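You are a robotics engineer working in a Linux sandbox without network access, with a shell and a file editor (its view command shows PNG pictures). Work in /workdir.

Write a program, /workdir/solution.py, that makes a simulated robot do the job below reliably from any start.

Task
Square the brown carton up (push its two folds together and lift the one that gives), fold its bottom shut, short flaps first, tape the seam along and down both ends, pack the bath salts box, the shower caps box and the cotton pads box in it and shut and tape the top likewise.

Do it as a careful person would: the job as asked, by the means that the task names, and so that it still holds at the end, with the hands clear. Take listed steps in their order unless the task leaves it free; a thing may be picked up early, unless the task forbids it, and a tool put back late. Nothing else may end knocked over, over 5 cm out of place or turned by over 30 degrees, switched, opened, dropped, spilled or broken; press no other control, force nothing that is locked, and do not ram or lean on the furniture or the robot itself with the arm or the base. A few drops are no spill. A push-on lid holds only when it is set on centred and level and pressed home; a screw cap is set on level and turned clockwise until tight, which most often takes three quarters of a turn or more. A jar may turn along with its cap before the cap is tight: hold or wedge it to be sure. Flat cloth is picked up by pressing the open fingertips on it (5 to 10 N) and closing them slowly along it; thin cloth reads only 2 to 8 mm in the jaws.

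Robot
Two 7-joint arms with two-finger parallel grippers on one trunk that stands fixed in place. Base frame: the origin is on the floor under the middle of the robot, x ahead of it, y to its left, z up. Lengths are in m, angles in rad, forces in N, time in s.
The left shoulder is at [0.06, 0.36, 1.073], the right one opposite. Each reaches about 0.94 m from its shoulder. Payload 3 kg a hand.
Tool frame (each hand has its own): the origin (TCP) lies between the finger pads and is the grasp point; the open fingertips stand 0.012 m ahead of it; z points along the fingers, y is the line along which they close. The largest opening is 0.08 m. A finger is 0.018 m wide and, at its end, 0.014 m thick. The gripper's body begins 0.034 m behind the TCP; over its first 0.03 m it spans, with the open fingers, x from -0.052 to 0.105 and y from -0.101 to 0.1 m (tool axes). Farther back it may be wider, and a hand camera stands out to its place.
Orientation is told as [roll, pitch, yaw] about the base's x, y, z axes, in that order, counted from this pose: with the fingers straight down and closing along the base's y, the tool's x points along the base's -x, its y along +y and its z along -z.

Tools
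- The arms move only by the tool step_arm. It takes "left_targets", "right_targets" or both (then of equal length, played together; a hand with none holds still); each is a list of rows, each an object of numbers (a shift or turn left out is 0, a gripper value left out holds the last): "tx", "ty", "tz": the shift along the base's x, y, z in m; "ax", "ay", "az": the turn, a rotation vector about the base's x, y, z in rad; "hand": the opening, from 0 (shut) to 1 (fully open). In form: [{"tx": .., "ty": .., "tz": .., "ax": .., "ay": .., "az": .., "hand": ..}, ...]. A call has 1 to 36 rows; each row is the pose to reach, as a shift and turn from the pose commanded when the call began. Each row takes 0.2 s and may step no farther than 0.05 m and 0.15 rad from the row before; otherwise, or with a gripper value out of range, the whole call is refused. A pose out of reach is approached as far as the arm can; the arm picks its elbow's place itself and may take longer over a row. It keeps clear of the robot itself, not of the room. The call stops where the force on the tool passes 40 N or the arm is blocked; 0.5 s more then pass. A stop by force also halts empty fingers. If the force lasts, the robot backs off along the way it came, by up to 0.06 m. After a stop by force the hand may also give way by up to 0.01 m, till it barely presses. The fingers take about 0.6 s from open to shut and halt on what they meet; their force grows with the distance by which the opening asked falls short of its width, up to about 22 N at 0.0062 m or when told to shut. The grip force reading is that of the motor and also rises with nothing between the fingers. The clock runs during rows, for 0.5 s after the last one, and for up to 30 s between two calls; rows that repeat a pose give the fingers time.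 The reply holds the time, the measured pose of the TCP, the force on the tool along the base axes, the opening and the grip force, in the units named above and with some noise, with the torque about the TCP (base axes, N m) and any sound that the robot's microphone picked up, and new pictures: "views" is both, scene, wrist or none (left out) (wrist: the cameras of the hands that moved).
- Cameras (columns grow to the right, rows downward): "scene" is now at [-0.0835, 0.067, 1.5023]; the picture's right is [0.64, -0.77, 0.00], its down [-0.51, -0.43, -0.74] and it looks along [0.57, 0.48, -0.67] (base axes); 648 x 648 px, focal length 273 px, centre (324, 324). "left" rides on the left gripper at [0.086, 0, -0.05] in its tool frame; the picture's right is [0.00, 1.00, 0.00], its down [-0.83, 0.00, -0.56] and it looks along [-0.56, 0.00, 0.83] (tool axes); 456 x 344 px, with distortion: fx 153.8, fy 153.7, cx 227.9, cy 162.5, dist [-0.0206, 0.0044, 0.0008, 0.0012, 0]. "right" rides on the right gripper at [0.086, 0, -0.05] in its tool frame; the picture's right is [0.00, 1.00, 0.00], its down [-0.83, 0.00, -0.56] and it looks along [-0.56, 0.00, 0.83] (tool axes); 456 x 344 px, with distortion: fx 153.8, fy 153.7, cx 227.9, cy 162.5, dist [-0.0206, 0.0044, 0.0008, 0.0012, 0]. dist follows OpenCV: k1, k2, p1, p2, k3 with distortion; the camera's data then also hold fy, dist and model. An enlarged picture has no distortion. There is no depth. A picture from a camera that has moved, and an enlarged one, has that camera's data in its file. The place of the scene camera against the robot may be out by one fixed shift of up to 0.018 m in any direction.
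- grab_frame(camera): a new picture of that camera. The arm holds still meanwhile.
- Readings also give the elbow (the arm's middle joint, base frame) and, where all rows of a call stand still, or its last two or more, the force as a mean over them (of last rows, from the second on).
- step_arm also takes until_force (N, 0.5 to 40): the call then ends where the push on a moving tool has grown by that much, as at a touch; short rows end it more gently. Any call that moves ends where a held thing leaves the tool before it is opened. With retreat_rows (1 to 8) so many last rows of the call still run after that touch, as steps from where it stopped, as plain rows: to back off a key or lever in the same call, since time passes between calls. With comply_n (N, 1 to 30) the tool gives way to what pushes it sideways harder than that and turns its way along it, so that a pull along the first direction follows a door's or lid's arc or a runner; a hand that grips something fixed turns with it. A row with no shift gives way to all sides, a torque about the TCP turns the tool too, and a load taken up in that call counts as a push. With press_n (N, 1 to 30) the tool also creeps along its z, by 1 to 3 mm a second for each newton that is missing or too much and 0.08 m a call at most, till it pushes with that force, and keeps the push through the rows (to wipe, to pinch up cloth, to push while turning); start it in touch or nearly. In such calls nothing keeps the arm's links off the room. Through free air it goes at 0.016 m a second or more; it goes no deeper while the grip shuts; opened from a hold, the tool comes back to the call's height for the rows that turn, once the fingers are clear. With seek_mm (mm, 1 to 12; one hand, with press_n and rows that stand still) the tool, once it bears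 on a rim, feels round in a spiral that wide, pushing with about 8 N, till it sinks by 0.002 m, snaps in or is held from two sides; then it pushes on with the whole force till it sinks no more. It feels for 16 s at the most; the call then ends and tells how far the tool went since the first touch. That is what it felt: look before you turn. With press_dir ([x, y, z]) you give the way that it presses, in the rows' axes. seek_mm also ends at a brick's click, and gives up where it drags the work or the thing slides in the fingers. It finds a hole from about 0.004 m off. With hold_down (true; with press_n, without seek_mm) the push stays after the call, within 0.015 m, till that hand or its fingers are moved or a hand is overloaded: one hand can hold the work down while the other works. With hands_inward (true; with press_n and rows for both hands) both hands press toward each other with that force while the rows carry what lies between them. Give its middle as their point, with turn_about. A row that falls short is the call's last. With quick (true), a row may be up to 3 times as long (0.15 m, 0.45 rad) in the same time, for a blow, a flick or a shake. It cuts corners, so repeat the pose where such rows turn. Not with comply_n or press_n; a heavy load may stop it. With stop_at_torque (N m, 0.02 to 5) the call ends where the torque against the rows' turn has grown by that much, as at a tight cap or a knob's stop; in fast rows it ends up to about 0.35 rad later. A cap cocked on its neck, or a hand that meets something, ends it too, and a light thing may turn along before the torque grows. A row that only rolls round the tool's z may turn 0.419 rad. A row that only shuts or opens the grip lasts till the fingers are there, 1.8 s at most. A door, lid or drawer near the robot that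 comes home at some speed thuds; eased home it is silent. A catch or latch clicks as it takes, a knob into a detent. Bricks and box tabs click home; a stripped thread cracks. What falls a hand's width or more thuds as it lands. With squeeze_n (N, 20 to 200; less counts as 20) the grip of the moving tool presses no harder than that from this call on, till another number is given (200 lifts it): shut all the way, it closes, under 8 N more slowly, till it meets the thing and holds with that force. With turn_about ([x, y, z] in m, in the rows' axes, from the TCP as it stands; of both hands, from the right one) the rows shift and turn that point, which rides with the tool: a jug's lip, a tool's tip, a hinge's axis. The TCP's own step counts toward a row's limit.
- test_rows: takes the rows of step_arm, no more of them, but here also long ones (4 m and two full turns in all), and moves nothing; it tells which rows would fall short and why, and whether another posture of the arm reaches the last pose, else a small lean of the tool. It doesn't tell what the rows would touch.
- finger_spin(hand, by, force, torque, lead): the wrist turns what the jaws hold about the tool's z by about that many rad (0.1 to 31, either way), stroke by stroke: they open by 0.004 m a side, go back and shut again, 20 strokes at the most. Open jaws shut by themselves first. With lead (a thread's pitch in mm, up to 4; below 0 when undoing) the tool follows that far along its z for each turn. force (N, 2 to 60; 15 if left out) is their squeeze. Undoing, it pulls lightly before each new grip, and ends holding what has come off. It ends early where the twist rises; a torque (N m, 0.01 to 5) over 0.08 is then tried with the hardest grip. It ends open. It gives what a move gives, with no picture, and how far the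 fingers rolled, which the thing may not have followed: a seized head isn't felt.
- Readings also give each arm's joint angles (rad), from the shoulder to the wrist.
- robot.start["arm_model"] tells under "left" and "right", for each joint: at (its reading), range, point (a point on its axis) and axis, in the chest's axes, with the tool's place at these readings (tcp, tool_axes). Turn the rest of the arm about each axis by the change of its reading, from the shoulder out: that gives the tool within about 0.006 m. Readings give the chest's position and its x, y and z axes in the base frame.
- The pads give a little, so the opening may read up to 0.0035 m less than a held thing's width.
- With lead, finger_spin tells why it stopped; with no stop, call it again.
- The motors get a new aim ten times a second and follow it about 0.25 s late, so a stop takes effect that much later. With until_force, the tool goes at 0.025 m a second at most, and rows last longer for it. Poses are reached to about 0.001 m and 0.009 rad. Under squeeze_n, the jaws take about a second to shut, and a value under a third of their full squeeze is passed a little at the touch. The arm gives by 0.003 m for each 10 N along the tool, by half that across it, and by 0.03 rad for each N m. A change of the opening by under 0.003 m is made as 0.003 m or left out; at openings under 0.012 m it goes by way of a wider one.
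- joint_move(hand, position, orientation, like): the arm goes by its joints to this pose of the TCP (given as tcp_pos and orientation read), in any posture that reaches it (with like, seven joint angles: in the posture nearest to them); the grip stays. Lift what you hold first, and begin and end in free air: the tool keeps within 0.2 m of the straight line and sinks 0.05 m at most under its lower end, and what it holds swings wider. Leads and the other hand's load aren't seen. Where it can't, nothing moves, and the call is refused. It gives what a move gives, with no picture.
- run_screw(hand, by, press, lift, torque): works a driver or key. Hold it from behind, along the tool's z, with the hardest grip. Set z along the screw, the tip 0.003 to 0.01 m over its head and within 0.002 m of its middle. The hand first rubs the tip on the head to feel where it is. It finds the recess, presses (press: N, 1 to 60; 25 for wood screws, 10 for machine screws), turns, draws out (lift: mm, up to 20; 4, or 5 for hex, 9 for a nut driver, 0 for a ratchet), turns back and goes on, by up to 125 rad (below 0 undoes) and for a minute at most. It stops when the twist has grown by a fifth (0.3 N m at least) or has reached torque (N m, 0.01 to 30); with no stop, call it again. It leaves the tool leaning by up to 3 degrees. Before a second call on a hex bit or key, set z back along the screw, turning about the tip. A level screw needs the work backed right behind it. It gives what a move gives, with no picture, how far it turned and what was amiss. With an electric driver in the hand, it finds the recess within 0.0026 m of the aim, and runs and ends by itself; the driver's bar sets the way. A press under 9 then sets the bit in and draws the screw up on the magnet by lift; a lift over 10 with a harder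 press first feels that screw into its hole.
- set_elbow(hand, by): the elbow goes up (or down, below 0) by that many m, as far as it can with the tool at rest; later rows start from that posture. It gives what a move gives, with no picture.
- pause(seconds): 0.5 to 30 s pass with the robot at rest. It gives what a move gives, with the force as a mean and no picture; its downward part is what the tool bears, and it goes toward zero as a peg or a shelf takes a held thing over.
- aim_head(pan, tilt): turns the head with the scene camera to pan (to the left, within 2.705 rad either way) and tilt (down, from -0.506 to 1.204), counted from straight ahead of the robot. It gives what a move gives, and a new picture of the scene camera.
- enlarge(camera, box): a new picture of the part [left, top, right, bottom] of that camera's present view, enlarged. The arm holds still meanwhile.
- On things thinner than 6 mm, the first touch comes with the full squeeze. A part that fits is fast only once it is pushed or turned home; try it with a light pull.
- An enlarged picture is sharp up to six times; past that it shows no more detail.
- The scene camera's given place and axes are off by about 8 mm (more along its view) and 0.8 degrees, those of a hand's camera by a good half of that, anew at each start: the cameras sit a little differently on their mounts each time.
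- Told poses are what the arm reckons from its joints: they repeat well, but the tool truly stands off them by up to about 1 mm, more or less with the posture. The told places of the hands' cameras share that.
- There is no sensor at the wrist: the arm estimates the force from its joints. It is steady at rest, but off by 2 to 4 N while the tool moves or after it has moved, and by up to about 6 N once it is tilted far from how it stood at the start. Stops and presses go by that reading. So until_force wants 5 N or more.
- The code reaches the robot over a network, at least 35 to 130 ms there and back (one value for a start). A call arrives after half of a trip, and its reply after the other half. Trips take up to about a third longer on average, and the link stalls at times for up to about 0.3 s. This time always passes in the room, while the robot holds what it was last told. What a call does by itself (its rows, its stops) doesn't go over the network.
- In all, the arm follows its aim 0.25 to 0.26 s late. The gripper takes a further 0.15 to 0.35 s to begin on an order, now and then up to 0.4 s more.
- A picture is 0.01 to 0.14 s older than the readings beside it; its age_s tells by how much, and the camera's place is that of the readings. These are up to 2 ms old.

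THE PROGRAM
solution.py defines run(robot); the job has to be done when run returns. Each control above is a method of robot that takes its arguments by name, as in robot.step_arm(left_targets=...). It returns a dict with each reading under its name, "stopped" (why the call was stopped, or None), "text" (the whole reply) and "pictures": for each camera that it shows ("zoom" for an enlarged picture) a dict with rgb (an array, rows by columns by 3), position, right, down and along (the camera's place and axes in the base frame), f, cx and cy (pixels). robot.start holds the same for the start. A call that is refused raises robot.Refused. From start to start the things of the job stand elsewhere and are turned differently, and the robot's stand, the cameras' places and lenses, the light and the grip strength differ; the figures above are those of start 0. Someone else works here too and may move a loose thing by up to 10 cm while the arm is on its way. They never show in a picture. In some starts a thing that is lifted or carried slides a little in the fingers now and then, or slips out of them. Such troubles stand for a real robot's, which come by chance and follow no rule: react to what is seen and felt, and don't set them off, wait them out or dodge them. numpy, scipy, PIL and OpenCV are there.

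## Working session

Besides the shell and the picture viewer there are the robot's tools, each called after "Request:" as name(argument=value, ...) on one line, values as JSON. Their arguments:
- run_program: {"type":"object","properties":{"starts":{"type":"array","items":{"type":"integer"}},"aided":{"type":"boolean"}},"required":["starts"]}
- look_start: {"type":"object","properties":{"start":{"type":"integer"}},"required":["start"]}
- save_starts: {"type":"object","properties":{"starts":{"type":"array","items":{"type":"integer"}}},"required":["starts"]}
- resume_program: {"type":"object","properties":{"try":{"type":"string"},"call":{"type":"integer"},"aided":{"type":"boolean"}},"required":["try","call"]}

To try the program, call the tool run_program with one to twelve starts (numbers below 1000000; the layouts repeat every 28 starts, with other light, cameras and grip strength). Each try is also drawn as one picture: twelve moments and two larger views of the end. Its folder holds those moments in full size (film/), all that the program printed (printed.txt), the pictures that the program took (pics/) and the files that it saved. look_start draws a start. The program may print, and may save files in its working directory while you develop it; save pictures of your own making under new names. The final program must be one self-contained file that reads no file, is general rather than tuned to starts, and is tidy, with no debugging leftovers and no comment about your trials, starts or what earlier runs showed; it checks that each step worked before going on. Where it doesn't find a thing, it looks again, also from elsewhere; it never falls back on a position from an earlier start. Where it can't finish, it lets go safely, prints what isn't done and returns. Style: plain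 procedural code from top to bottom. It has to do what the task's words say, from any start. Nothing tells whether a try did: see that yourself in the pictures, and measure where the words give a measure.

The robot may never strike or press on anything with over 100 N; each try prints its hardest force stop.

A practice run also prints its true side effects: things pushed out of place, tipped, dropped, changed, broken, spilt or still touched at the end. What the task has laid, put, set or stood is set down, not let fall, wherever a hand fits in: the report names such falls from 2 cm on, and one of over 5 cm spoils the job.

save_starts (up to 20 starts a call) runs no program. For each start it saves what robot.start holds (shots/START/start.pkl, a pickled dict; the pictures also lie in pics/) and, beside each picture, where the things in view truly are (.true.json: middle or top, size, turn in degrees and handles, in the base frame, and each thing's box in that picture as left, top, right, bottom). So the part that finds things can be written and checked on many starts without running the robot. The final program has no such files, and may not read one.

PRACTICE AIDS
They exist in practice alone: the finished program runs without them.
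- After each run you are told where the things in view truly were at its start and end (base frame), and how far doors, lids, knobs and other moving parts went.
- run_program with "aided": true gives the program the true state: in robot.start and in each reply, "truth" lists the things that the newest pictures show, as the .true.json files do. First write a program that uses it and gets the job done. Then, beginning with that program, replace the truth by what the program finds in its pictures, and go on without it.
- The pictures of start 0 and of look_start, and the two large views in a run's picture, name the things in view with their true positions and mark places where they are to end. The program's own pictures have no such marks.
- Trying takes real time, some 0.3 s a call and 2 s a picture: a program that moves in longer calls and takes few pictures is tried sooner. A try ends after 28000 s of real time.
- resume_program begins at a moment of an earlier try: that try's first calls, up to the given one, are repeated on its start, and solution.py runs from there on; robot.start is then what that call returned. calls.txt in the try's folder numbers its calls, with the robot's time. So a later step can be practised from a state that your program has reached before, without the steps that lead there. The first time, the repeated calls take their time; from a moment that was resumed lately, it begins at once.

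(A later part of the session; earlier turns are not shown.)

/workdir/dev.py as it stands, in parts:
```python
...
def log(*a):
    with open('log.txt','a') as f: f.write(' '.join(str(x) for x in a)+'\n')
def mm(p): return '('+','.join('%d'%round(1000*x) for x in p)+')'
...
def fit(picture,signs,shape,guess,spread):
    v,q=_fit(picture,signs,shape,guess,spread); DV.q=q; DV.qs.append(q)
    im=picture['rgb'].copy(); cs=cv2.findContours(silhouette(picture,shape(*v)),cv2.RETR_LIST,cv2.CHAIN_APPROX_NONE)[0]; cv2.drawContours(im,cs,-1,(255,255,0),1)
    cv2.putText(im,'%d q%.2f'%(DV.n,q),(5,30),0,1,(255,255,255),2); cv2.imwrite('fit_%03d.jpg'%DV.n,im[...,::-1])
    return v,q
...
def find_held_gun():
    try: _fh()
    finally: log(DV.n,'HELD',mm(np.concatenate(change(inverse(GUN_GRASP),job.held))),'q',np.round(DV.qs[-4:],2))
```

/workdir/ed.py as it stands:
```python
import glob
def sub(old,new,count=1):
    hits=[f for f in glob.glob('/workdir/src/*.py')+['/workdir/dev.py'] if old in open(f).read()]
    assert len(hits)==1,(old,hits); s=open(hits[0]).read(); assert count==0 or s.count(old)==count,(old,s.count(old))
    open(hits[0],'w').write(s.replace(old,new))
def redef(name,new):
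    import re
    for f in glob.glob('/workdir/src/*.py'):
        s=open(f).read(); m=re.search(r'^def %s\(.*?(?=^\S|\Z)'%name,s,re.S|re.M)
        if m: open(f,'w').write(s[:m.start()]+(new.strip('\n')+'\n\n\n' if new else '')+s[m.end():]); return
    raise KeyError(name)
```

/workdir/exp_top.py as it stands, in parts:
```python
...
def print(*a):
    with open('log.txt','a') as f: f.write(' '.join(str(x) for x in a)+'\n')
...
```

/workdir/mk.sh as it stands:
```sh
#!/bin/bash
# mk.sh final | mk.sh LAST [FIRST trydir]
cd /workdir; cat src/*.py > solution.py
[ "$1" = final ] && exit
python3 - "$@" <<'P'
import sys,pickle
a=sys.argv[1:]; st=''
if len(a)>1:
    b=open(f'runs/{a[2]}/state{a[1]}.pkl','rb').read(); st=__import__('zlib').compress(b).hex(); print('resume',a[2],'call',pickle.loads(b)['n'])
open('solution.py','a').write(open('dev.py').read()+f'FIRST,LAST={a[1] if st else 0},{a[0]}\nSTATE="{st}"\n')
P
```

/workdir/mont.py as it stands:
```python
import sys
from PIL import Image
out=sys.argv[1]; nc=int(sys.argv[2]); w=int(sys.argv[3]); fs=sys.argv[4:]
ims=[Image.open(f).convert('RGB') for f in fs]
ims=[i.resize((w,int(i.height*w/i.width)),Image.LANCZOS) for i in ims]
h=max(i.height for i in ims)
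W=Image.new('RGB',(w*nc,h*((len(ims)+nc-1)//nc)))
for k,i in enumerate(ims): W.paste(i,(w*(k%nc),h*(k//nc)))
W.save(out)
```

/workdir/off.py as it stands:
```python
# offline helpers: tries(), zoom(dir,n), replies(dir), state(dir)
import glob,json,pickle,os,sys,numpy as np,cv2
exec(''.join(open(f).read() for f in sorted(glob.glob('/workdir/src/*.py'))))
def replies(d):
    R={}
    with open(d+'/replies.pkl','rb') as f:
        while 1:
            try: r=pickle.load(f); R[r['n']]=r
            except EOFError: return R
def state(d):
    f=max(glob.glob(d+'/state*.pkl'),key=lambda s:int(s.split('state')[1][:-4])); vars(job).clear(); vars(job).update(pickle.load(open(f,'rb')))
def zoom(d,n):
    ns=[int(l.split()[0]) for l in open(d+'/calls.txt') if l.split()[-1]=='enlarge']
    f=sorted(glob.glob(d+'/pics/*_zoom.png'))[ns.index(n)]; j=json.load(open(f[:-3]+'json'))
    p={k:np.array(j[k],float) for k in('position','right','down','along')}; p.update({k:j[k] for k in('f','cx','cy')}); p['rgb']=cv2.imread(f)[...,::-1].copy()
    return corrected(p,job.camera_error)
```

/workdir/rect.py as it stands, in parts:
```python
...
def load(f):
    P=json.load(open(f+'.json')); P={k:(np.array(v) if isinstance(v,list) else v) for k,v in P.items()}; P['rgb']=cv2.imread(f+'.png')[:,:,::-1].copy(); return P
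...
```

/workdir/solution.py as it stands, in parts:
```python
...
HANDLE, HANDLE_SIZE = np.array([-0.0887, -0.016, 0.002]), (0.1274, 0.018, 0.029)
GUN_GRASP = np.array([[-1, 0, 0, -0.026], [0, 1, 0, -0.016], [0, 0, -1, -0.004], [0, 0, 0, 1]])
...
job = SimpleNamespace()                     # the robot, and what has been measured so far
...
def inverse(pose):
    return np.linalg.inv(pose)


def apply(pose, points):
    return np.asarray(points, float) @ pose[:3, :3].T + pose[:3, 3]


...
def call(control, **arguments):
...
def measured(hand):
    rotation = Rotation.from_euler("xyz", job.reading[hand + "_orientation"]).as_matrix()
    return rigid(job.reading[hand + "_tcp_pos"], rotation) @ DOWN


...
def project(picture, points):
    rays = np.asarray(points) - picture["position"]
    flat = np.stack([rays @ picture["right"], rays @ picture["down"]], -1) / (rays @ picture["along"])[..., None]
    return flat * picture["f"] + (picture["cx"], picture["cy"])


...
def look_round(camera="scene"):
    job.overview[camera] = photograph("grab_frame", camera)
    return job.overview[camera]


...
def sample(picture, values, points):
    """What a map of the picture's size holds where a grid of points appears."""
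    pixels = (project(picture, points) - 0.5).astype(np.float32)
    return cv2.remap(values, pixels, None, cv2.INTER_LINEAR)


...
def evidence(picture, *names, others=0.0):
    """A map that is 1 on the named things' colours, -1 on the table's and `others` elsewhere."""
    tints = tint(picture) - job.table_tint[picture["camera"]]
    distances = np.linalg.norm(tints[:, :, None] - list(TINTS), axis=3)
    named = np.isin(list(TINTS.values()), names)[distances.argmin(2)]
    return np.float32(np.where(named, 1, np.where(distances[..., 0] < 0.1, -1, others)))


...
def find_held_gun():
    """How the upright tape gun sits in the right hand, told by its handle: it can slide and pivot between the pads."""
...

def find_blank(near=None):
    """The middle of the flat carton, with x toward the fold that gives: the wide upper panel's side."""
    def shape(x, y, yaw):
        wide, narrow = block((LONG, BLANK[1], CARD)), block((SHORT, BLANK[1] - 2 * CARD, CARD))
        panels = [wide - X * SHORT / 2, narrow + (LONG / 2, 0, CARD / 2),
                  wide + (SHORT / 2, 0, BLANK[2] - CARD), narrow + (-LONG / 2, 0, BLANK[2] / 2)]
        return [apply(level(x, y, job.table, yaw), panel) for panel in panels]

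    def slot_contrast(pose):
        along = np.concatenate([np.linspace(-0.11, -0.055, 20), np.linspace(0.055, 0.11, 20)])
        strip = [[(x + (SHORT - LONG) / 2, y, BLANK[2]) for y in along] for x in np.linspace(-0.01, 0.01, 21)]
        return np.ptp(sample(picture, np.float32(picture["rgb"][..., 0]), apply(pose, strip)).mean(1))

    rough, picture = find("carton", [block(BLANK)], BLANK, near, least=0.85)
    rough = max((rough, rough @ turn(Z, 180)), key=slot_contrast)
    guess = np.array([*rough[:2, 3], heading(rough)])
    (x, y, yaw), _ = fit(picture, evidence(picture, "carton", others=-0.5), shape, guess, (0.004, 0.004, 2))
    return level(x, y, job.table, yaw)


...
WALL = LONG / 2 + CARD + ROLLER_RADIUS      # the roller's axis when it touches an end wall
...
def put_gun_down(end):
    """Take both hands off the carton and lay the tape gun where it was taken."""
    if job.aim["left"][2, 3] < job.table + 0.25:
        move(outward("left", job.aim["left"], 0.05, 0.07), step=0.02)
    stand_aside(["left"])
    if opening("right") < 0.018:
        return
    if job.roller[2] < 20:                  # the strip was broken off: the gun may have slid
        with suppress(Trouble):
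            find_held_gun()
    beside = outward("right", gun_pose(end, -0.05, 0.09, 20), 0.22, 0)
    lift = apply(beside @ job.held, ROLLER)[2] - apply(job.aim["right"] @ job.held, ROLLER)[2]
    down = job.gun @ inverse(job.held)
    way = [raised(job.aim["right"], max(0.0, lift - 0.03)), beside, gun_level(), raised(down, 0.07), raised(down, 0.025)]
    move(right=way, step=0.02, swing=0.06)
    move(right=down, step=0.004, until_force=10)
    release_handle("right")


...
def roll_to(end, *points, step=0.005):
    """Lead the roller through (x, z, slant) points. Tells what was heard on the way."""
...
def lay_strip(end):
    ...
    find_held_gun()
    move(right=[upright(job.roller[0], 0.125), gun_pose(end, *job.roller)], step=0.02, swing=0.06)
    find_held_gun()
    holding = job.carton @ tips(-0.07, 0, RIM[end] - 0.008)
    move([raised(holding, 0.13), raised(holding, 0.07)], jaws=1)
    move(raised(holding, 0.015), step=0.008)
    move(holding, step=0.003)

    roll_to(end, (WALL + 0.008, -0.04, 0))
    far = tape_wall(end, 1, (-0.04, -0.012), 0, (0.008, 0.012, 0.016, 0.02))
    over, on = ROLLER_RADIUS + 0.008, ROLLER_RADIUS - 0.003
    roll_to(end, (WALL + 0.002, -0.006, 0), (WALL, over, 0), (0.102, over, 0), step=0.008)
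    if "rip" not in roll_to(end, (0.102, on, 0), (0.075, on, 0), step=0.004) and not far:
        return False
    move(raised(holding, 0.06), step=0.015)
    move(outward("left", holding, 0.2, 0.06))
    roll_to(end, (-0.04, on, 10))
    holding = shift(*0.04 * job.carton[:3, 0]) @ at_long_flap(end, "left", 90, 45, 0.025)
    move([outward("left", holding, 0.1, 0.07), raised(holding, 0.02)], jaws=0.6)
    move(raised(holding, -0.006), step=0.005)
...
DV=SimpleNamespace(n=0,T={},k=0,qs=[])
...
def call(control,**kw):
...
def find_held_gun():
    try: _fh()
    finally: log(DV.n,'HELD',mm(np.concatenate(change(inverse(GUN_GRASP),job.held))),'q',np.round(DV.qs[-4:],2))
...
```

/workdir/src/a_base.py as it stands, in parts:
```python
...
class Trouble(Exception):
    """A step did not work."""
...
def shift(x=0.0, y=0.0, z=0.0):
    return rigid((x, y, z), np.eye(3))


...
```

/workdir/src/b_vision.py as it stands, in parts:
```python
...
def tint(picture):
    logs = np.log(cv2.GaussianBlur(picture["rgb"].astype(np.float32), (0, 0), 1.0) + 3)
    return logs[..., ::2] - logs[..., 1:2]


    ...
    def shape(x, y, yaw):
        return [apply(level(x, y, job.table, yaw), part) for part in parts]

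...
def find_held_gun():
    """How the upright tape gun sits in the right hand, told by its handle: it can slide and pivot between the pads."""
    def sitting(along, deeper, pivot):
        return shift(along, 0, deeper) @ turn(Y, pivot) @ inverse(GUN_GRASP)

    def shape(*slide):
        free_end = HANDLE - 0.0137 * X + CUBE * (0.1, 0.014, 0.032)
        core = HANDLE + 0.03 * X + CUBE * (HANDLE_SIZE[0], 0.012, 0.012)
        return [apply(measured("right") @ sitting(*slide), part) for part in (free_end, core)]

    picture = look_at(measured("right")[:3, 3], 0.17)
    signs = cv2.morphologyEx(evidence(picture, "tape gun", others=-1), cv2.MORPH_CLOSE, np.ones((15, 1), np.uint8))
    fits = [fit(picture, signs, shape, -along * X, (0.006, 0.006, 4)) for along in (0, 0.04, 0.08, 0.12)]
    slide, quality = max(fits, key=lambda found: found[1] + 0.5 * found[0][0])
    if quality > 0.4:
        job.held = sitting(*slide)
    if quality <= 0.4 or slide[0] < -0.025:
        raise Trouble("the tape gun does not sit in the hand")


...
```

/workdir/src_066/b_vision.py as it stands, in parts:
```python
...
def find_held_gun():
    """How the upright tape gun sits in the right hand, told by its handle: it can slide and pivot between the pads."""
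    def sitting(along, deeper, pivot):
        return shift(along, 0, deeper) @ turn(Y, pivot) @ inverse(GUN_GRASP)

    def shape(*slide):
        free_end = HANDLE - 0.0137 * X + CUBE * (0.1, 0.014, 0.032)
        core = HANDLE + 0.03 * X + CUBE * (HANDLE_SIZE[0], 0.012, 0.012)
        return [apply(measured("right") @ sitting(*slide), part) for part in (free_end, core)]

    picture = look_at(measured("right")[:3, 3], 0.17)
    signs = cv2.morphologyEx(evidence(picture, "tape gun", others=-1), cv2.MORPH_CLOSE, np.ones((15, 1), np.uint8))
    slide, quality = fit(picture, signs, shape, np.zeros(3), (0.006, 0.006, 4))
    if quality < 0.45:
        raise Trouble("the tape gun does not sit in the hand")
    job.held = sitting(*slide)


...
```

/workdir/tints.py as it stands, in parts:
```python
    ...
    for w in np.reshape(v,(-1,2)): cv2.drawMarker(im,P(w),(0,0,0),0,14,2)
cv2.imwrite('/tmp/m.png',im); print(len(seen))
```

```bash
cd /workdir && grep -v "heard: rip" runs/071_start47/log.txt | cut -c1-200 | head -44
```

```text
== 9 tape the bottom @160 t287
161 tape g (850,-335) 14 q0.97 
163 tape g (850,-336) 14 q0.97 err(0,1) 0.3 z-0.1
   [168] stopped in row 1 (right hand): the force on the tool passed its limit at 50 N
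174 HELD (-3,0,-1,0,-11,0) q [0.65 0.65 0.65 0.65]
178 HELD (-216,0,1,0,-1456,0) q [0.   0.86 0.   0.88]
181 CARTON (576,14) -12 q0.97 [  4.  88. 104. 126.  48.] err(0,1) 0.8 w93 b:96,94,48,49 t:0,-,1,0
188 spot left tape g (854,150) full 0.32 
190 spot right tape g (697,-2) full 0.00 
198 spot left tape g (854,150) full 0.32 
199 tape g (899,216) 86 q0.63 err(88,160) 35.5 z63.9 tilt90
   [200] right hand out of reach, approached as far as the arm can: row 17 (row 17: the arm is stretched; short by 0.035 m and 0.07 rad)
FAIL @200 Trouble('a pose is out of reach') [('tape', 1269), ('recover_gun', 1124), ('drag_clear', 683), ('move_one', 228), ('move', 213)] w93 b:96,94,48,49 t:0,1,1,0 [0.016, -0.548, -0.307, 2.347, -0
```

```bash
cd /workdir && ./mk.sh 9 9 070_start47
cat >> solution.py <<'E'
_pg=pick_gun; _ls=lay_strip
def pick_gun():
    DV.k+=1
    if DV.k>1: return _pg()
    job.held=inverse(GUN_GRASP); job.gun_home=job.gun; job.roller=(WALL+.018,-.04,0)
def lay_strip(end):
    if DV.k==1: find_held_gun(); raise KeyError('not noticed')
    return _ls(end)
E
```

```text
resume 070_start47 call 160
```

Request:
resume_program(try="070_start47", call=174, aided=true)

```text
start 47: the program ran to its end; ended at 318 s after 2 calls; force stops 0; side effects: tape gun is still touched; picture: runs/072_start47/film.png
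truly, at the start (base frame, m): bath salts box middle [0.647, 0.186, 0.756], turned 106.0 degrees; brown carton inside top [0.668, -0.011, 0.805], turned -93.0 degrees; shower caps box middle [0.738, 0.254, 0.747], turned 147.0 degrees; cotton pads box middle [0.876, 0.204, 0.758], turned -23.0 degrees; brown carton back bottom flap middle [0.619, -0.148, 0.742], turned to 0.0 degrees (shut 90.0, open 0.0); brown carton back wall middle [0.702, -0.153, 0.742], turned to 178.0 degrees (shut 90.0, open 0.0); brown carton back top flap middle [0.786, -0.158, 0.742], turned to 0.0 degrees (shut 90.0, open 0.0); brown carton front bottom flap middle [0.627, -0.008, 0.733], turned to 0.0 degrees (shut 90.0, open 0.0); brown carton left bottom flap middle [0.633, 0.026, 0.74], turned to 0.0 degrees (shut 90.0, open 0.0); brown carton left wall middle [0.712, 0.022, 0.74], turned to 2.0 degrees (shut 90.0, open 0.0); red tape gun middle [0.85, -0.337, 0.76], turned 14.0 degrees; brown carton front top flap middle [0.794, -0.018, 0.733], turned to 0.0 degrees (shut 90.0, open 0.0); brown carton left top flap middle [0.792, 0.017, 0.74], turned to 0.0 degrees (shut 90.0, open 0.0)
truly, at the end (base frame, m): brown carton middle [0.629, -0.074, 0.85], turned 0.0 degrees; bath salts box middle [0.525, 0.405, 0.756], turned -180.0 degrees; brown carton inside top [0.63, -0.002, 0.893], turned 0.0 degrees; shower caps box middle [0.519, 0.519, 0.747], turned 180.0 degrees; cotton pads box middle [0.554, 0.3, 0.758], turned 0.0 degrees; red tape gun middle [0.825, -0.004, 1.001], turned 109.0 degrees; brown carton right bottom flap middle [0.704, -0.001, 0.892], turned to 94.0 degrees (shut 90.0, open 0.0); brown carton right wall middle [0.74, -0.002, 0.85], turned to 87.2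 degrees (shut 90.0, open 0.0); brown carton back bottom flap middle [0.636, 0.043, 0.922], turned to 49.4 degrees (shut 90.0, open 0.0); brown carton front bottom flap middle [0.629, -0.047, 0.922], turned to 49.0 degrees (shut 90.0, open 0.0); brown carton back wall middle [0.637, 0.07, 0.85], turned to 92.8 degrees (shut 90.0, open 0.0); brown carton right top flap middle [0.74, -0.003, 0.771], turned to -0.0 degrees (shut 90.0, open 0.0); brown carton left bottom flap middle [0.562, -0.003, 0.891], turned to 96.1 degrees (shut 90.0, open 0.0); brown carton back top flap middle [0.637, 0.069, 0.767], turned to 0.9 degrees (shut 90.0, open 0.0); brown carton front top flap middle [0.629, -0.073, 0.767], turned to 1.1 degrees (shut 90.0, open 0.0); brown carton left wall middle [0.526, -0.001, 0.85], turned to 87.2 degrees (shut 90.0, open 0.0)
truly, parts that move: brown carton back bottom flap turns from 90 (shut) to 0 (open) degrees: 0 at the start, 0 to 49.4 on the way, 49.4 at the end; brown carton back wall turns from 90 (shut) to 0 (open) degrees: 178 at the start, 92.8 to 178 on the way, 92.8 at the end; brown carton back top flap turns from 90 (shut) to 0 (open) degrees: 0 at the start, 0 to 0.9 on the way, 0.9 at the end; brown carton front bottom flap turns from 90 (shut) to 0 (open) degrees: 0 at the start, 0 to 49 on the way, 49 at the end; brown carton left bottom flap turns from 90 (shut) to 0 (open) degrees: 0 at the start, 0 to 96.1 on the way, 96.1 at the end; brown carton left wall turns from 90 (shut) to 0 (open) degrees: 2 at the start, 2 to 87.2 on the way, 87.2 at the end; brown carton front top flap turns from 90 (shut) to 0 (open) degrees: 0 at the start, 0 to 1.1 on the way, 1.1 at the end; brown carton left top flap turns from 90 (shut) to 0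 (open) degrees: 0 at the start, 0 to 0 on the way, 0 at the end
```

```bash
cd /workdir && grep -v "heard: rip" runs/072_start47/log.txt | cut -c1-200 | head -44
```

```text
== 9 tape the bottom @160 t318
161 HELD (-2,0,2,0,3,0) q [0.78 0.78 0.78 0.78]
FAIL @161 KeyError('not noticed') [('tape', 1264), ('lay_strip', 1524)] w93 b:96,94,49,49 t:-,0,1,0 [0.141, -0.337, -0.173, 2.393, -0.068, 1.082, 0.009] [0.126, 0.993, 0.183, 1.077, 1.548, 1.299, 1.06
```

```bash
cd /workdir && python3 - <<'E'
import cv2,numpy as np,glob
fs=[sorted(glob.glob('runs/072_start47/film/*.png'))[-1],'runs/070_start47/film/10_321s.png','runs/070_start47/film/11_370s.png']+sorted(glob.glob('runs/071_start47/film/*.png'))[-6:-1]
print(fs)
ims=[]
for f in fs:
    im=cv2.imread(f); h=im.shape[0]; c=im[int(.25*h):int(.62*h),int(.33*h):int(.70*h)]; c=cv2.resize(c,(370,370),interpolation=cv2.INTER_CUBIC); cv2.putText(c,f[5:8]+' '+f[-8:-4],(5,22),0,.7,(0,255,255),2); ims.append(c)
cv2.imwrite('/tmp/m.png',np.vstack([np.hstack(ims[:4]),np.hstack(ims[4:])]))
E
tail -28 runs/071_start47/calls.txt | head -10
```

```text
['runs/072_start47/film/11_318s.png', 'runs/070_start47/film/10_321s.png', 'runs/070_start47/film/11_370s.png', 'runs/071_start47/film/06_145s.png', 'runs/071_start47/film/07_176s.png', 'runs/071_start47/film/08_225s.png', 'runs/071_start47/film/09_290s.png', 'runs/071_start47/film/10_329s.png']
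174 315.1 s enlarge
175 319.2 s step_arm
176 320.4 s step_arm
177 321.6 s step_arm
178 321.7 s enlarge
179 323.7 s step_arm
180 328.3 s step_arm
181 328.4 s enlarge
182 329.0 s enlarge
183 329.5 s grab_frame
```

View /tmp/m.png

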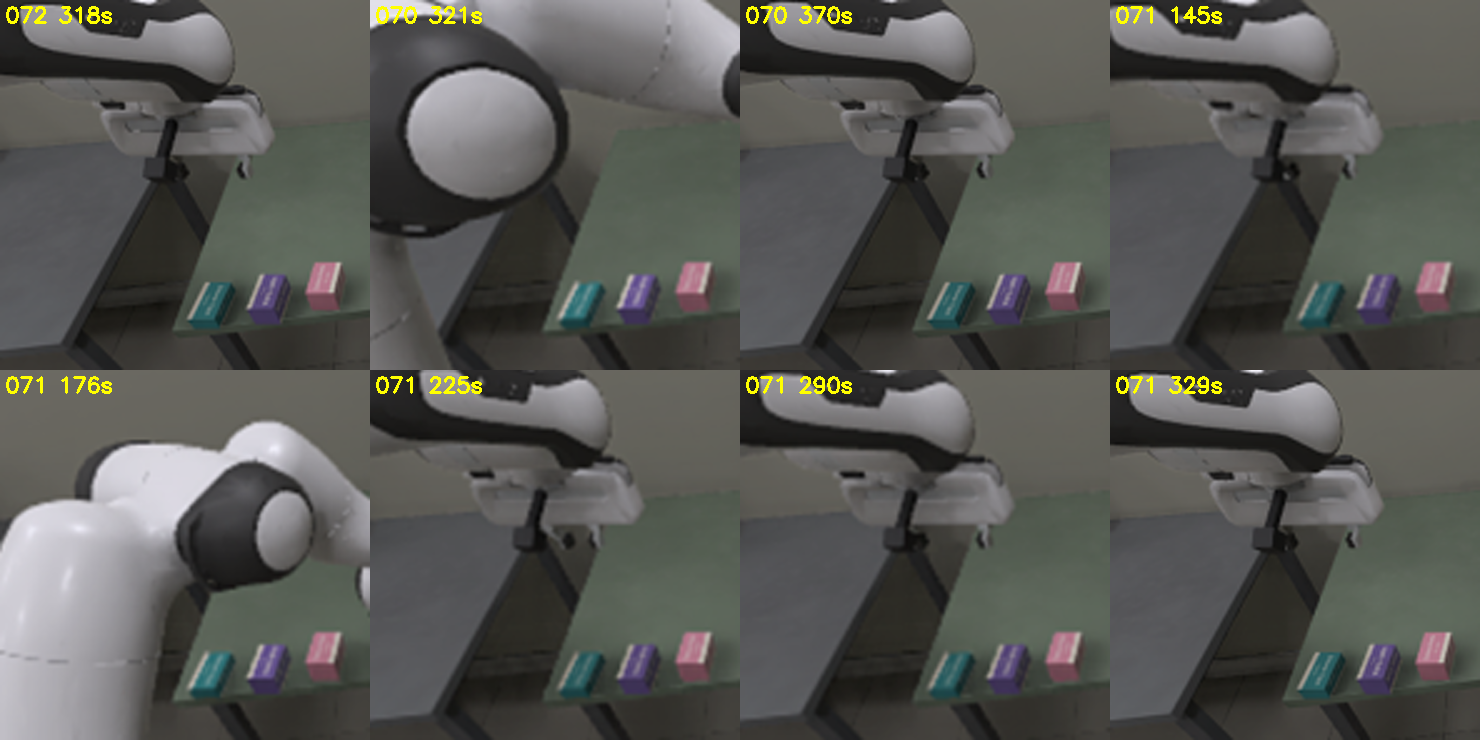

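```bash
cd /workdir && python3 - <<'E'
import cv2,numpy as np,glob
fs=['runs/072_start47/film/11_318s.png','runs/070_start47/film/10_321s.png','runs/070_start47/film/11_370s.png','runs/071_start47/film/10_329s.png']
ims=[]
for f in fs:
    im=cv2.imread(f); c=im[100:250,250:400]; c=cv2.resize(c,(330,330),interpolation=cv2.INTER_CUBIC); cv2.putText(c,f[5:8]+' '+f[-8:-4],(5,22),0,.7,(0,255,255),2); ims.append(c)
cv2.imwrite('/tmp/m.png',np.hstack(ims))
from off import *
R=replies('runs/071_start47')
for n in (163,174,178,181): print(n,R[n]['truth'].get('inside'))
R=replies('runs/070_start47')
for n in (163,173,194): print(n,R[n]['truth'].get('inside'))
E
```

```text
163 {'name': 'brown carton inside', 'top': [0.63, -0.002, 0.893], 'size': [0.198, 0.128], 'yaw': 0.0}
174 {'name': 'brown carton inside', 'top': [0.63, -0.002, 0.893], 'size': [0.198, 0.128], 'yaw': 0.0}
178 {'name': 'brown carton inside', 'top': [0.572, 0.014, 0.893], 'size': [0.198, 0.128], 'yaw': -13.0}
181 {'name': 'brown carton inside', 'top': [0.572, 0.014, 0.893], 'size': [0.198, 0.128], 'yaw': -13.0}
163 {'name': 'brown carton inside', 'top': [0.63, -0.002, 0.893], 'size': [0.198, 0.128], 'yaw': 0.0}
173 {'name': 'brown carton inside', 'top': [0.63, -0.002, 0.893], 'size': [0.198, 0.128], 'yaw': 0.0}
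194 {'name': 'brown carton inside', 'top': [0.578, 0.021, 0.893], 'size': [0.198, 0.128], 'yaw': -14.0}
```

View /tmp/m.png

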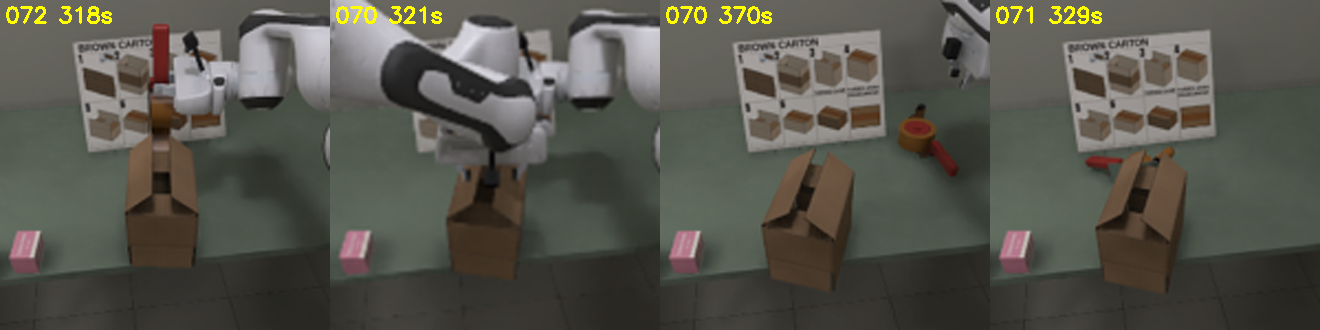

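```bash
cd /workdir && python3 - <<'E'
from ed import *
sub('''step=0.02, swing=0.06)
    find_held_gun()
    holding''','''step=0.02, swing=0.06)
    holding''')
sub('''    roll_to(end, (WALL + 0.008, -0.04, 0))
''','''    roll_to(end, (WALL + 0.008, -0.04, 0))
    if gun_has_slid():
        return False
''')
sub('''def find_blank(near=None):''','''def gun_has_slid():
    """Whether the tape gun's handle no longer reaches back under the right hand's camera."""
    picture = look_round("right")
    ridge = [[HANDLE + (x, 0, HANDLE_SIZE[2] / 2) for x in np.linspace(-0.029, -0.022, 8)]]
    return sample(picture, evidence(picture, "tape gun"), apply(measured("right") @ job.held, ridge)).mean() < 0.3


def find_blank(near=None):''')
sub('''    if job.roller[2] < 20:                  # the strip was broken off: the gun may have slid
''','''    if gun_has_slid():
''')
E
cat >> dev.py <<'E'
_gs=gun_has_slid
def gun_has_slid():
    r=_gs(); p=job.overview['right']; im=p['rgb'].copy(); e=evidence(p,'tape gun'); cv2.drawContours(im,cv2.findContours(np.uint8(e>0),1,1)[0],-1,(255,255,0),1)
    for q in project(p,apply(measured('right')@job.held,[HANDLE+(x,0,HANDLE_SIZE[2]/2) for x in(-.029,-.022,0)])): cv2.circle(im,tuple(int(v) for v in q),3,(0,255,255),-1)
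    cv2.imwrite('slid_%03d.jpg'%DV.n,im[...,::-1])
    if r: log('   [%d] SLID'%DV.n)
    return r
E
./mk.sh 9 9 070_start47
cat >> solution.py <<'E'
_pg=pick_gun; _ls=lay_strip
def pick_gun():
    DV.k+=1
    if DV.k>1: return _pg()
    job.held=inverse(GUN_GRASP); job.gun_home=job.gun; job.roller=(WALL+.008,-.04,0)
def lay_strip(end):
    if DV.k==1: gun_has_slid(); return False
    return _ls(end)
E
```

```text
resume 070_start47 call 160
```

Request:
resume_program(try="070_start47", call=178, aided=true)

```text
start 47: the program ran to its end; ended at 333 s after 6 calls; force stops 0; side effects: supply carton back bottom is still touched; supply carton front bottom is still touched; tape gun is still touched; picture: runs/073_start47/film.png
truly, at the start (base frame, m): bath salts box middle [0.647, 0.186, 0.756], turned 106.0 degrees; brown carton inside top [0.668, -0.011, 0.805], turned -93.0 degrees; shower caps box middle [0.738, 0.254, 0.747], turned 147.0 degrees; cotton pads box middle [0.876, 0.204, 0.758], turned -23.0 degrees; brown carton back bottom flap middle [0.619, -0.148, 0.742], turned to 0.0 degrees (shut 90.0, open 0.0); brown carton back wall middle [0.702, -0.153, 0.742], turned to 178.0 degrees (shut 90.0, open 0.0); brown carton back top flap middle [0.786, -0.158, 0.742], turned to 0.0 degrees (shut 90.0, open 0.0); brown carton front bottom flap middle [0.627, -0.008, 0.733], turned to 0.0 degrees (shut 90.0, open 0.0); brown carton left bottom flap middle [0.633, 0.026, 0.74], turned to 0.0 degrees (shut 90.0, open 0.0); brown carton left wall middle [0.712, 0.022, 0.74], turned to 2.0 degrees (shut 90.0, open 0.0); red tape gun middle [0.85, -0.337, 0.76], turned 14.0 degrees; brown carton front top flap middle [0.794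, -0.018, 0.733], turned to 0.0 degrees (shut 90.0, open 0.0); brown carton left top flap middle [0.792, 0.017, 0.74], turned to 0.0 degrees (shut 90.0, open 0.0)
truly, at the end (base frame, m): brown carton middle [0.629, -0.074, 0.85], turned 0.0 degrees; bath salts box middle [0.525, 0.405, 0.756], turned -180.0 degrees; brown carton inside top [0.63, -0.002, 0.893], turned 0.0 degrees; shower caps box middle [0.519, 0.519, 0.747], turned 180.0 degrees; cotton pads box middle [0.554, 0.3, 0.758], turned 0.0 degrees; brown carton left bottom flap middle [0.562, -0.003, 0.891], turned to 96.1 degrees (shut 90.0, open 0.0); red tape gun middle [0.836, 0.118, 1.047], turned 104.0 degrees; brown carton left wall middle [0.526, -0.001, 0.85], turned to 87.2 degrees (shut 90.0, open 0.0); brown carton front bottom flap middle [0.63, -0.038, 0.899], turned to 89.7 degrees (shut 90.0, open 0.0); brown carton back bottom flap middle [0.636, 0.034, 0.898], turned to 90.4 degrees (shut 90.0, open 0.0); brown carton back wall middle [0.637, 0.07, 0.85], turned to 92.8 degrees (shut 90.0, open 0.0); brown carton left top flap middle [0.526, -0.001, 0.77], turned to 0.0 degrees (shut 90.0, open 0.0); brown carton front top flap middle [0.629, -0.073, 0.767], turned to 1.2 degrees (shut 90.0, open 0.0); brown carton back top flap middle [0.637, 0.069, 0.767], turned to 1.0 degrees (shut 90.0, open 0.0); leaflet middle [1.086, 0.019, 0.864], turned -80.0 degrees
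truly, parts that move: brown carton back bottom flap turns from 90 (shut) to 0 (open) degrees: 0 at the start, 0 to 90.4 on the way, 90.4 at the end; brown carton back wall turns from 90 (shut) to 0 (open) degrees: 178 at the start, 92.8 to 178 on the way, 92.8 at the end; brown carton back top flap turns from 90 (shut) to 0 (open) degrees: 0 at the start, 0 to 1 on the way, 1 at the end; brown carton front bottom flap turns from 90 (shut) to 0 (open) degrees: 0 at the start, 0 to 90.5 on the way, 89.7 at the end; brown carton left bottom flap turns from 90 (shut) to 0 (open) degrees: 0 at the start, 0 to 96.1 on the way, 96.1 at the end; brown carton left wall turns from 90 (shut) to 0 (open) degrees: 2 at the start, 2 to 87.2 on the way, 87.2 at the end; brown carton front top flap turns from 90 (shut) to 0 (open) degrees: 0 at the start, 0 to 1.6 on the way, 1.2 at the end; brown carton left top flap turns from 90 (shut) to 0 (open) degrees: 0 at the start, 0 to 0 on the way, 0 at the end
```

```bash
cd /workdir && grep -v "heard: rip" runs/073_start47/log.txt | cut -c1-200 | head -44; python3 mont.py /tmp/m.png 4 380 runs/073_start47/slid*.jpg
```

```text
== 9 tape the bottom @160 t325
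   [165] right hand out of reach, approached as far as the arm can: row 22 (row 22: the arm would meet the other arm; short by 0.007 m and 0.07 rad)
FAIL @165 Trouble('a pose is out of reach') [('tape', 1274), ('put_gun_down', 1168), ('move', 213)] w93 b:96,94,89,90 t:0,0,-,1 [0.454, 0.414, 0.178, 1.944, -0.099, 0.784, 0.686] [0.136, 1.093, 0.632,
```

```bash
cd /workdir && cat > /tmp/fake.py <<'E'
_gs2=gun_has_slid
def gun_has_slid():
    DV.k+=1
    if DV.k==1:
        for m in (1,2,3):
            if _gs2(): break
            call('step_arm',right_targets=[{'hand':.32}]*m+[{'hand':0}]*3,left_targets=[{'tz':.0002*(i%2)+.0001} for i in range(m+3)])
    return _gs2()
E
./mk.sh 9 9 070_start47; cat /tmp/fake.py >> solution.py
```

```text
resume 070_start47 call 160
```

Request:
resume_program(try="070_start47", call=160, aided=true)

```text
start 47: the program ran to its end; ended at 489 s after 97 calls; force stops 0; side effects: none; picture: runs/074_start47/film.png
truly, at the start (base frame, m): bath salts box middle [0.647, 0.186, 0.756], turned 106.0 degrees; brown carton inside top [0.668, -0.011, 0.805], turned -93.0 degrees; shower caps box middle [0.738, 0.254, 0.747], turned 147.0 degrees; cotton pads box middle [0.876, 0.204, 0.758], turned -23.0 degrees; brown carton back bottom flap middle [0.619, -0.148, 0.742], turned to 0.0 degrees (shut 90.0, open 0.0); brown carton back wall middle [0.702, -0.153, 0.742], turned to 178.0 degrees (shut 90.0, open 0.0); brown carton back top flap middle [0.786, -0.158, 0.742], turned to 0.0 degrees (shut 90.0, open 0.0); brown carton front bottom flap middle [0.627, -0.008, 0.733], turned to 0.0 degrees (shut 90.0, open 0.0); brown carton left bottom flap middle [0.633, 0.026, 0.74], turned to 0.0 degrees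 (shut 90.0, open 0.0); brown carton left wall middle [0.712, 0.022, 0.74], turned to 2.0 degrees (shut 90.0, open 0.0); red tape gun middle [0.85, -0.337, 0.76], turned 14.0 degrees; brown carton front top flap middle [0.794, -0.018, 0.733], turned to 0.0 degrees (shut 90.0, open 0.0); brown carton left top flap middle [0.792, 0.017, 0.74], turned to 0.0 degrees (shut 90.0, open 0.0)
truly, at the end (base frame, m): brown carton middle [0.629, -0.053, 0.85], turned -1.0 degrees; bath salts box middle [0.525, 0.405, 0.756], turned -180.0 degrees; brown carton inside top [0.63, 0.019, 0.893], turned -1.0 degrees; shower caps box middle [0.519, 0.519, 0.747], turned 180.0 degrees; cotton pads box middle [0.554, 0.3, 0.758], turned 0.0 degrees; brown carton back wall middle [0.638, 0.091, 0.85], turned to 92.8 degrees (shut 90.0, open 0.0); brown carton back bottom flap middle [0.637, 0.055, 0.898], turned to 90.4 degrees (shut 90.0, open 0.0); brown carton left bottom flap middle [0.562, 0.019, 0.891], turned to 96.0 degrees (shut 90.0, open 0.0); brown carton front bottom flap middle [0.629, -0.017, 0.898], turned to 90.5 degrees (shut 90.0, open 0.0); brown carton left wall middle [0.526, 0.021, 0.85], turned to 87.2 degrees (shut 90.0, open 0.0)
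truly, parts that move: brown carton back bottom flap turns from 90 (shut) to 0 (open) degrees: 0 at the start, 0 to 90.4 on the way, 90.4 at the end; brown carton back wall turns from 90 (shut) to 0 (open) degrees: 178 at the start, 92.8 to 178 on the way, 92.8 at the end; brown carton back top flap turns from 90 (shut) to 0 (open) degrees: 0 at the start, 0 to 1.9 on the way, 1.5 at the end; brown carton front bottom flap turns from 90 (shut) to 0 (open) degrees: 0 at the start, 0 to 90.5 on the way, 90.5 at the end; brown carton left bottom flap turns from 90 (shut) to 0 (open) degrees: 0 at the start, 0 to 96.1 on the way, 96 at the end; brown carton left wall turns from 90 (shut) to 0 (open) degrees: 2 at the start, 2 to 87.2 on the way, 87.2 at the end; brown carton front top flap turns from 90 (shut) to 0 (open) degrees: 0 at the start, 0 to 1.6 on the way, 1.6 at the end; brown carton left top flap turns from 90 (shut) to 0 (open) degrees: 0 at the start, 0 to 0 on the way, 0 at the end
```

```bash
cd /workdir && grep -v "heard: rip" runs/074_start47/log.txt | cut -c1-200 | head -44; python3 mont.py /tmp/m.png 4 380 runs/074_start47/slid*.jpg
```

```text
== 9 tape the bottom @160 t287
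161 tape g (850,-335) 14 q0.97 
163 tape g (850,-335) 14 q0.97 err(0,2) 0.3 z-0.1
173 HELD (-3,0,0,0,-13,0) q [0.65 0.65 0.65 0.65]
   [180] heard: thud
   [181] SLID
   [182] SLID
   [185] SLID
186 HELD (-154,0,-1,0,0,0) q [0.65 0.65 0.64 0.38]
193 CARTON (633,19) -2 q0.95 [ 3. 90. 90. 52. 53.] err(0,0) -0.2 w93 b:96,94,52,52 t:0,0,1,1
194 tape g (820,-342) 14 q0.97 err(0,1) 0.4 z-0.1
195 tape g (820,-342) 15 q0.97 err(0,1) 0.5 z-0.1
197 tape g (820,-342) 14 q0.97 err(0,1) 0.5 z-0.1
208 tape g (848,-334) 14 q0.97 err(0,1) 0.3 z-0.1
209 tape g (847,-334) 14 q0.97 err(-1,1) 0.3 z-0.1
210 CARTON (633,19) -2 q0.95 [ 4. 90. 89. 52. 53.] err(0,0) -0.1 w93 b:96,94,52,52 t:0,0,1,1
211 tape g (848,-334) 15 q0.97 err(0,1) 0.6 z-0.1
213 tape g (848,-333) 14 q0.97 err(0,2) 0.4 z-0.1
223 HELD (-2,0,0,0,-5,0) q [0.67 0.67 0.67 0.67]
   [243] heard: snap
254 CARTON (634,19) -1 q0.96 [ 3. 90. 91. 85. 88.] err(1,0) -0.3 w93 b:96,93,90,90 t:0,0,1,1
255 tape g (848,-332) 14 q0.97 err(0,1) 0.3 z-0.1
256 CARTON (634,20) -1 q0.95 [ 3. 88. 86. 84. 88.] err(1,1) -0.3 w93 b:96,93,90,90 t:0,0,1,1
tape True held (-2,0,0,0,-5,0)
== END @257 t487 w93 b:96,93,90,90 t:0,0,1,1
```

```bash
cd /workdir && python3 mont.py /tmp/m.png 4 380 runs/074_start47/slid_179.jpg runs/074_start47/slid_181.jpg $(ls runs/074_start47/slid*.jpg | tail -1) runs/074_start47/fit_186.jpg
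```

```text
(no output)
```

View /tmp/m.png

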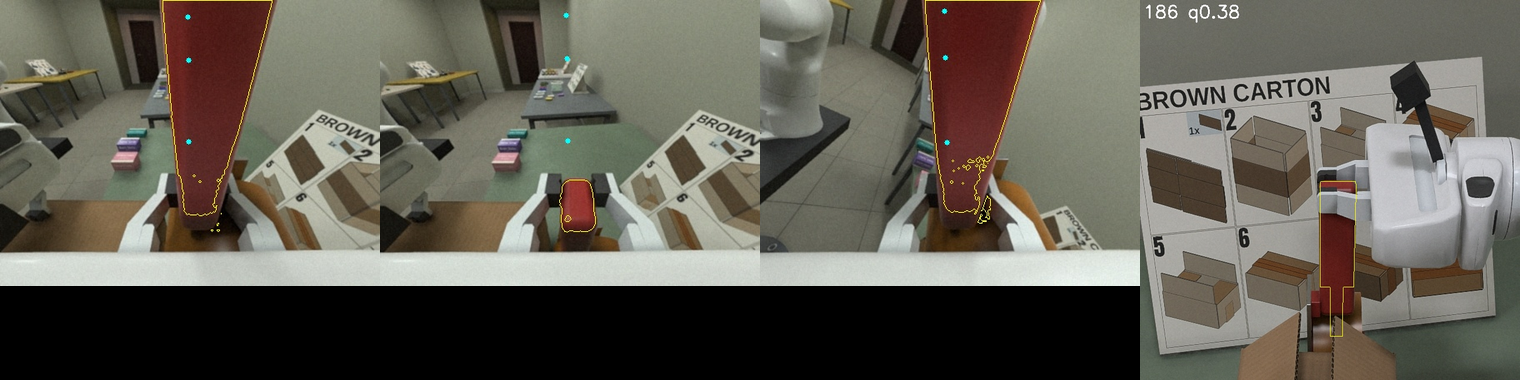

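```bash
cd /workdir && python3 - <<'E'
from ed import *
sub('''    fits = [fit(picture, signs, shape, -along * X, (0.006, 0.006, 4)) for along in (0, 0.04, 0.08, 0.12)]
    slide, quality = max(fits, key=lambda found: found[1] + 0.5 * found[0][0])
    if quality > 0.4:
        job.held = sitting(*slide)
    if quality <= 0.4 or slide[0] < -0.025:
        raise Trouble("the tape gun does not sit in the hand")
''','''    slide, quality = fit(picture, signs, shape, np.zeros(3), (0.006, 0.006, 4))
    if quality < 0.4 or abs(slide[0]) > 0.025:
        raise Trouble("the tape gun does not sit in the hand")
    job.held = sitting(*slide)
''')
redef('gun_has_slid','''
def follow_slide():
    """Whether the tape gun has slid far between the fingers. If so, note how far: the hand's camera sees its end."""
    picture = look_round("right")
    stations = np.arange(0.04, 0.125, 0.003)
    edge = HANDLE - np.multiply(HANDLE_SIZE, (0.5, 0, 0.5)) + np.outer(stations, X)
    red = sample(picture, evidence(picture, "tape gun"), apply(measured("right") @ inverse(GUN_GRASP), [edge]))[0] > 0
    if slid := not red[:3].any():
        job.held = inverse(GUN_GRASP) @ shift(stations[red].min(initial=stations[-1]))
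    return slid
''')
sub('''    if gun_has_slid():
        with suppress(Trouble):
            find_held_gun()
''','''    follow_slide()
''')
sub('    if gun_has_slid():','    if follow_slide():')
s=open('dev.py').read().replace('gun_has_slid','follow_slide').replace("SLID'%DV.n)","SLID'%DV.n,mm(job.held[:3,3]-inverse(GUN_GRASP)[:3,3]))").replace("DV.qs[-4:]","DV.qs[-1]"); open('dev.py','w').write(s)
E
cat > /tmp/t.py <<'E'
from off import *
d='runs/074_start47'; state(d); R=replies(d)
ns=[int(f[-7:-4]) for f in sorted(glob.glob(d+'/slid*'))]; fs=sorted(glob.glob(d+'/pics/*_right.png'))[-len(ns):]
for n,f in zip(ns,fs):
    j=json.load(open(f[:-3]+'json')); p={k:np.array(j[k],float) for k in('position','right','down','along')}; p.update({k:j[k] for k in('f','cx','cy')}); p['rgb']=cv2.imread(f)[...,::-1].copy(); p['camera']='right'
    job.reading=R[n]; import off; off.look_round=lambda c:p; job.held=inverse(GUN_GRASP); print(n,follow_slide(),(GUN_GRASP@job.held)[0,3].round(3),p['rgb'][40:60,240:260].mean((0,1)).round(),(tint(p)[40:60,240:260].mean((0,1))-job.table_tint['right']).round(2))
E
python3 - < /tmp/t.py
```

```text
179 False 0.0 [80. 27. 23.] [1.16 0.06]
181 True 0.124 [139. 142. 124.] [0.11 0.07]
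182 True 0.124 [132. 135. 118.] [0.11 0.07]
185 True 0.124 [119. 122. 106.] [0.11 0.07]
229 False 0.0 [74. 24. 20.] [1.19 0.04]
247 False 0.0 [82. 24. 20.] [1.29 0.06]
```

```bash
cd /workdir && python3 - <<'E'
from ed import *
sub('''    red = sample(picture, evidence(picture, "tape gun"), apply(measured("right") @ inverse(GUN_GRASP), [edge]))[0] > 0
''','''    signs = evidence(picture, "tape gun", "cotton pads box")        # sheen makes it pink
    red = sample(picture, signs, apply(measured("right") @ inverse(GUN_GRASP), [edge]))[0] > 0
''')
E
./mk.sh 14
```

```text
(no output)
```

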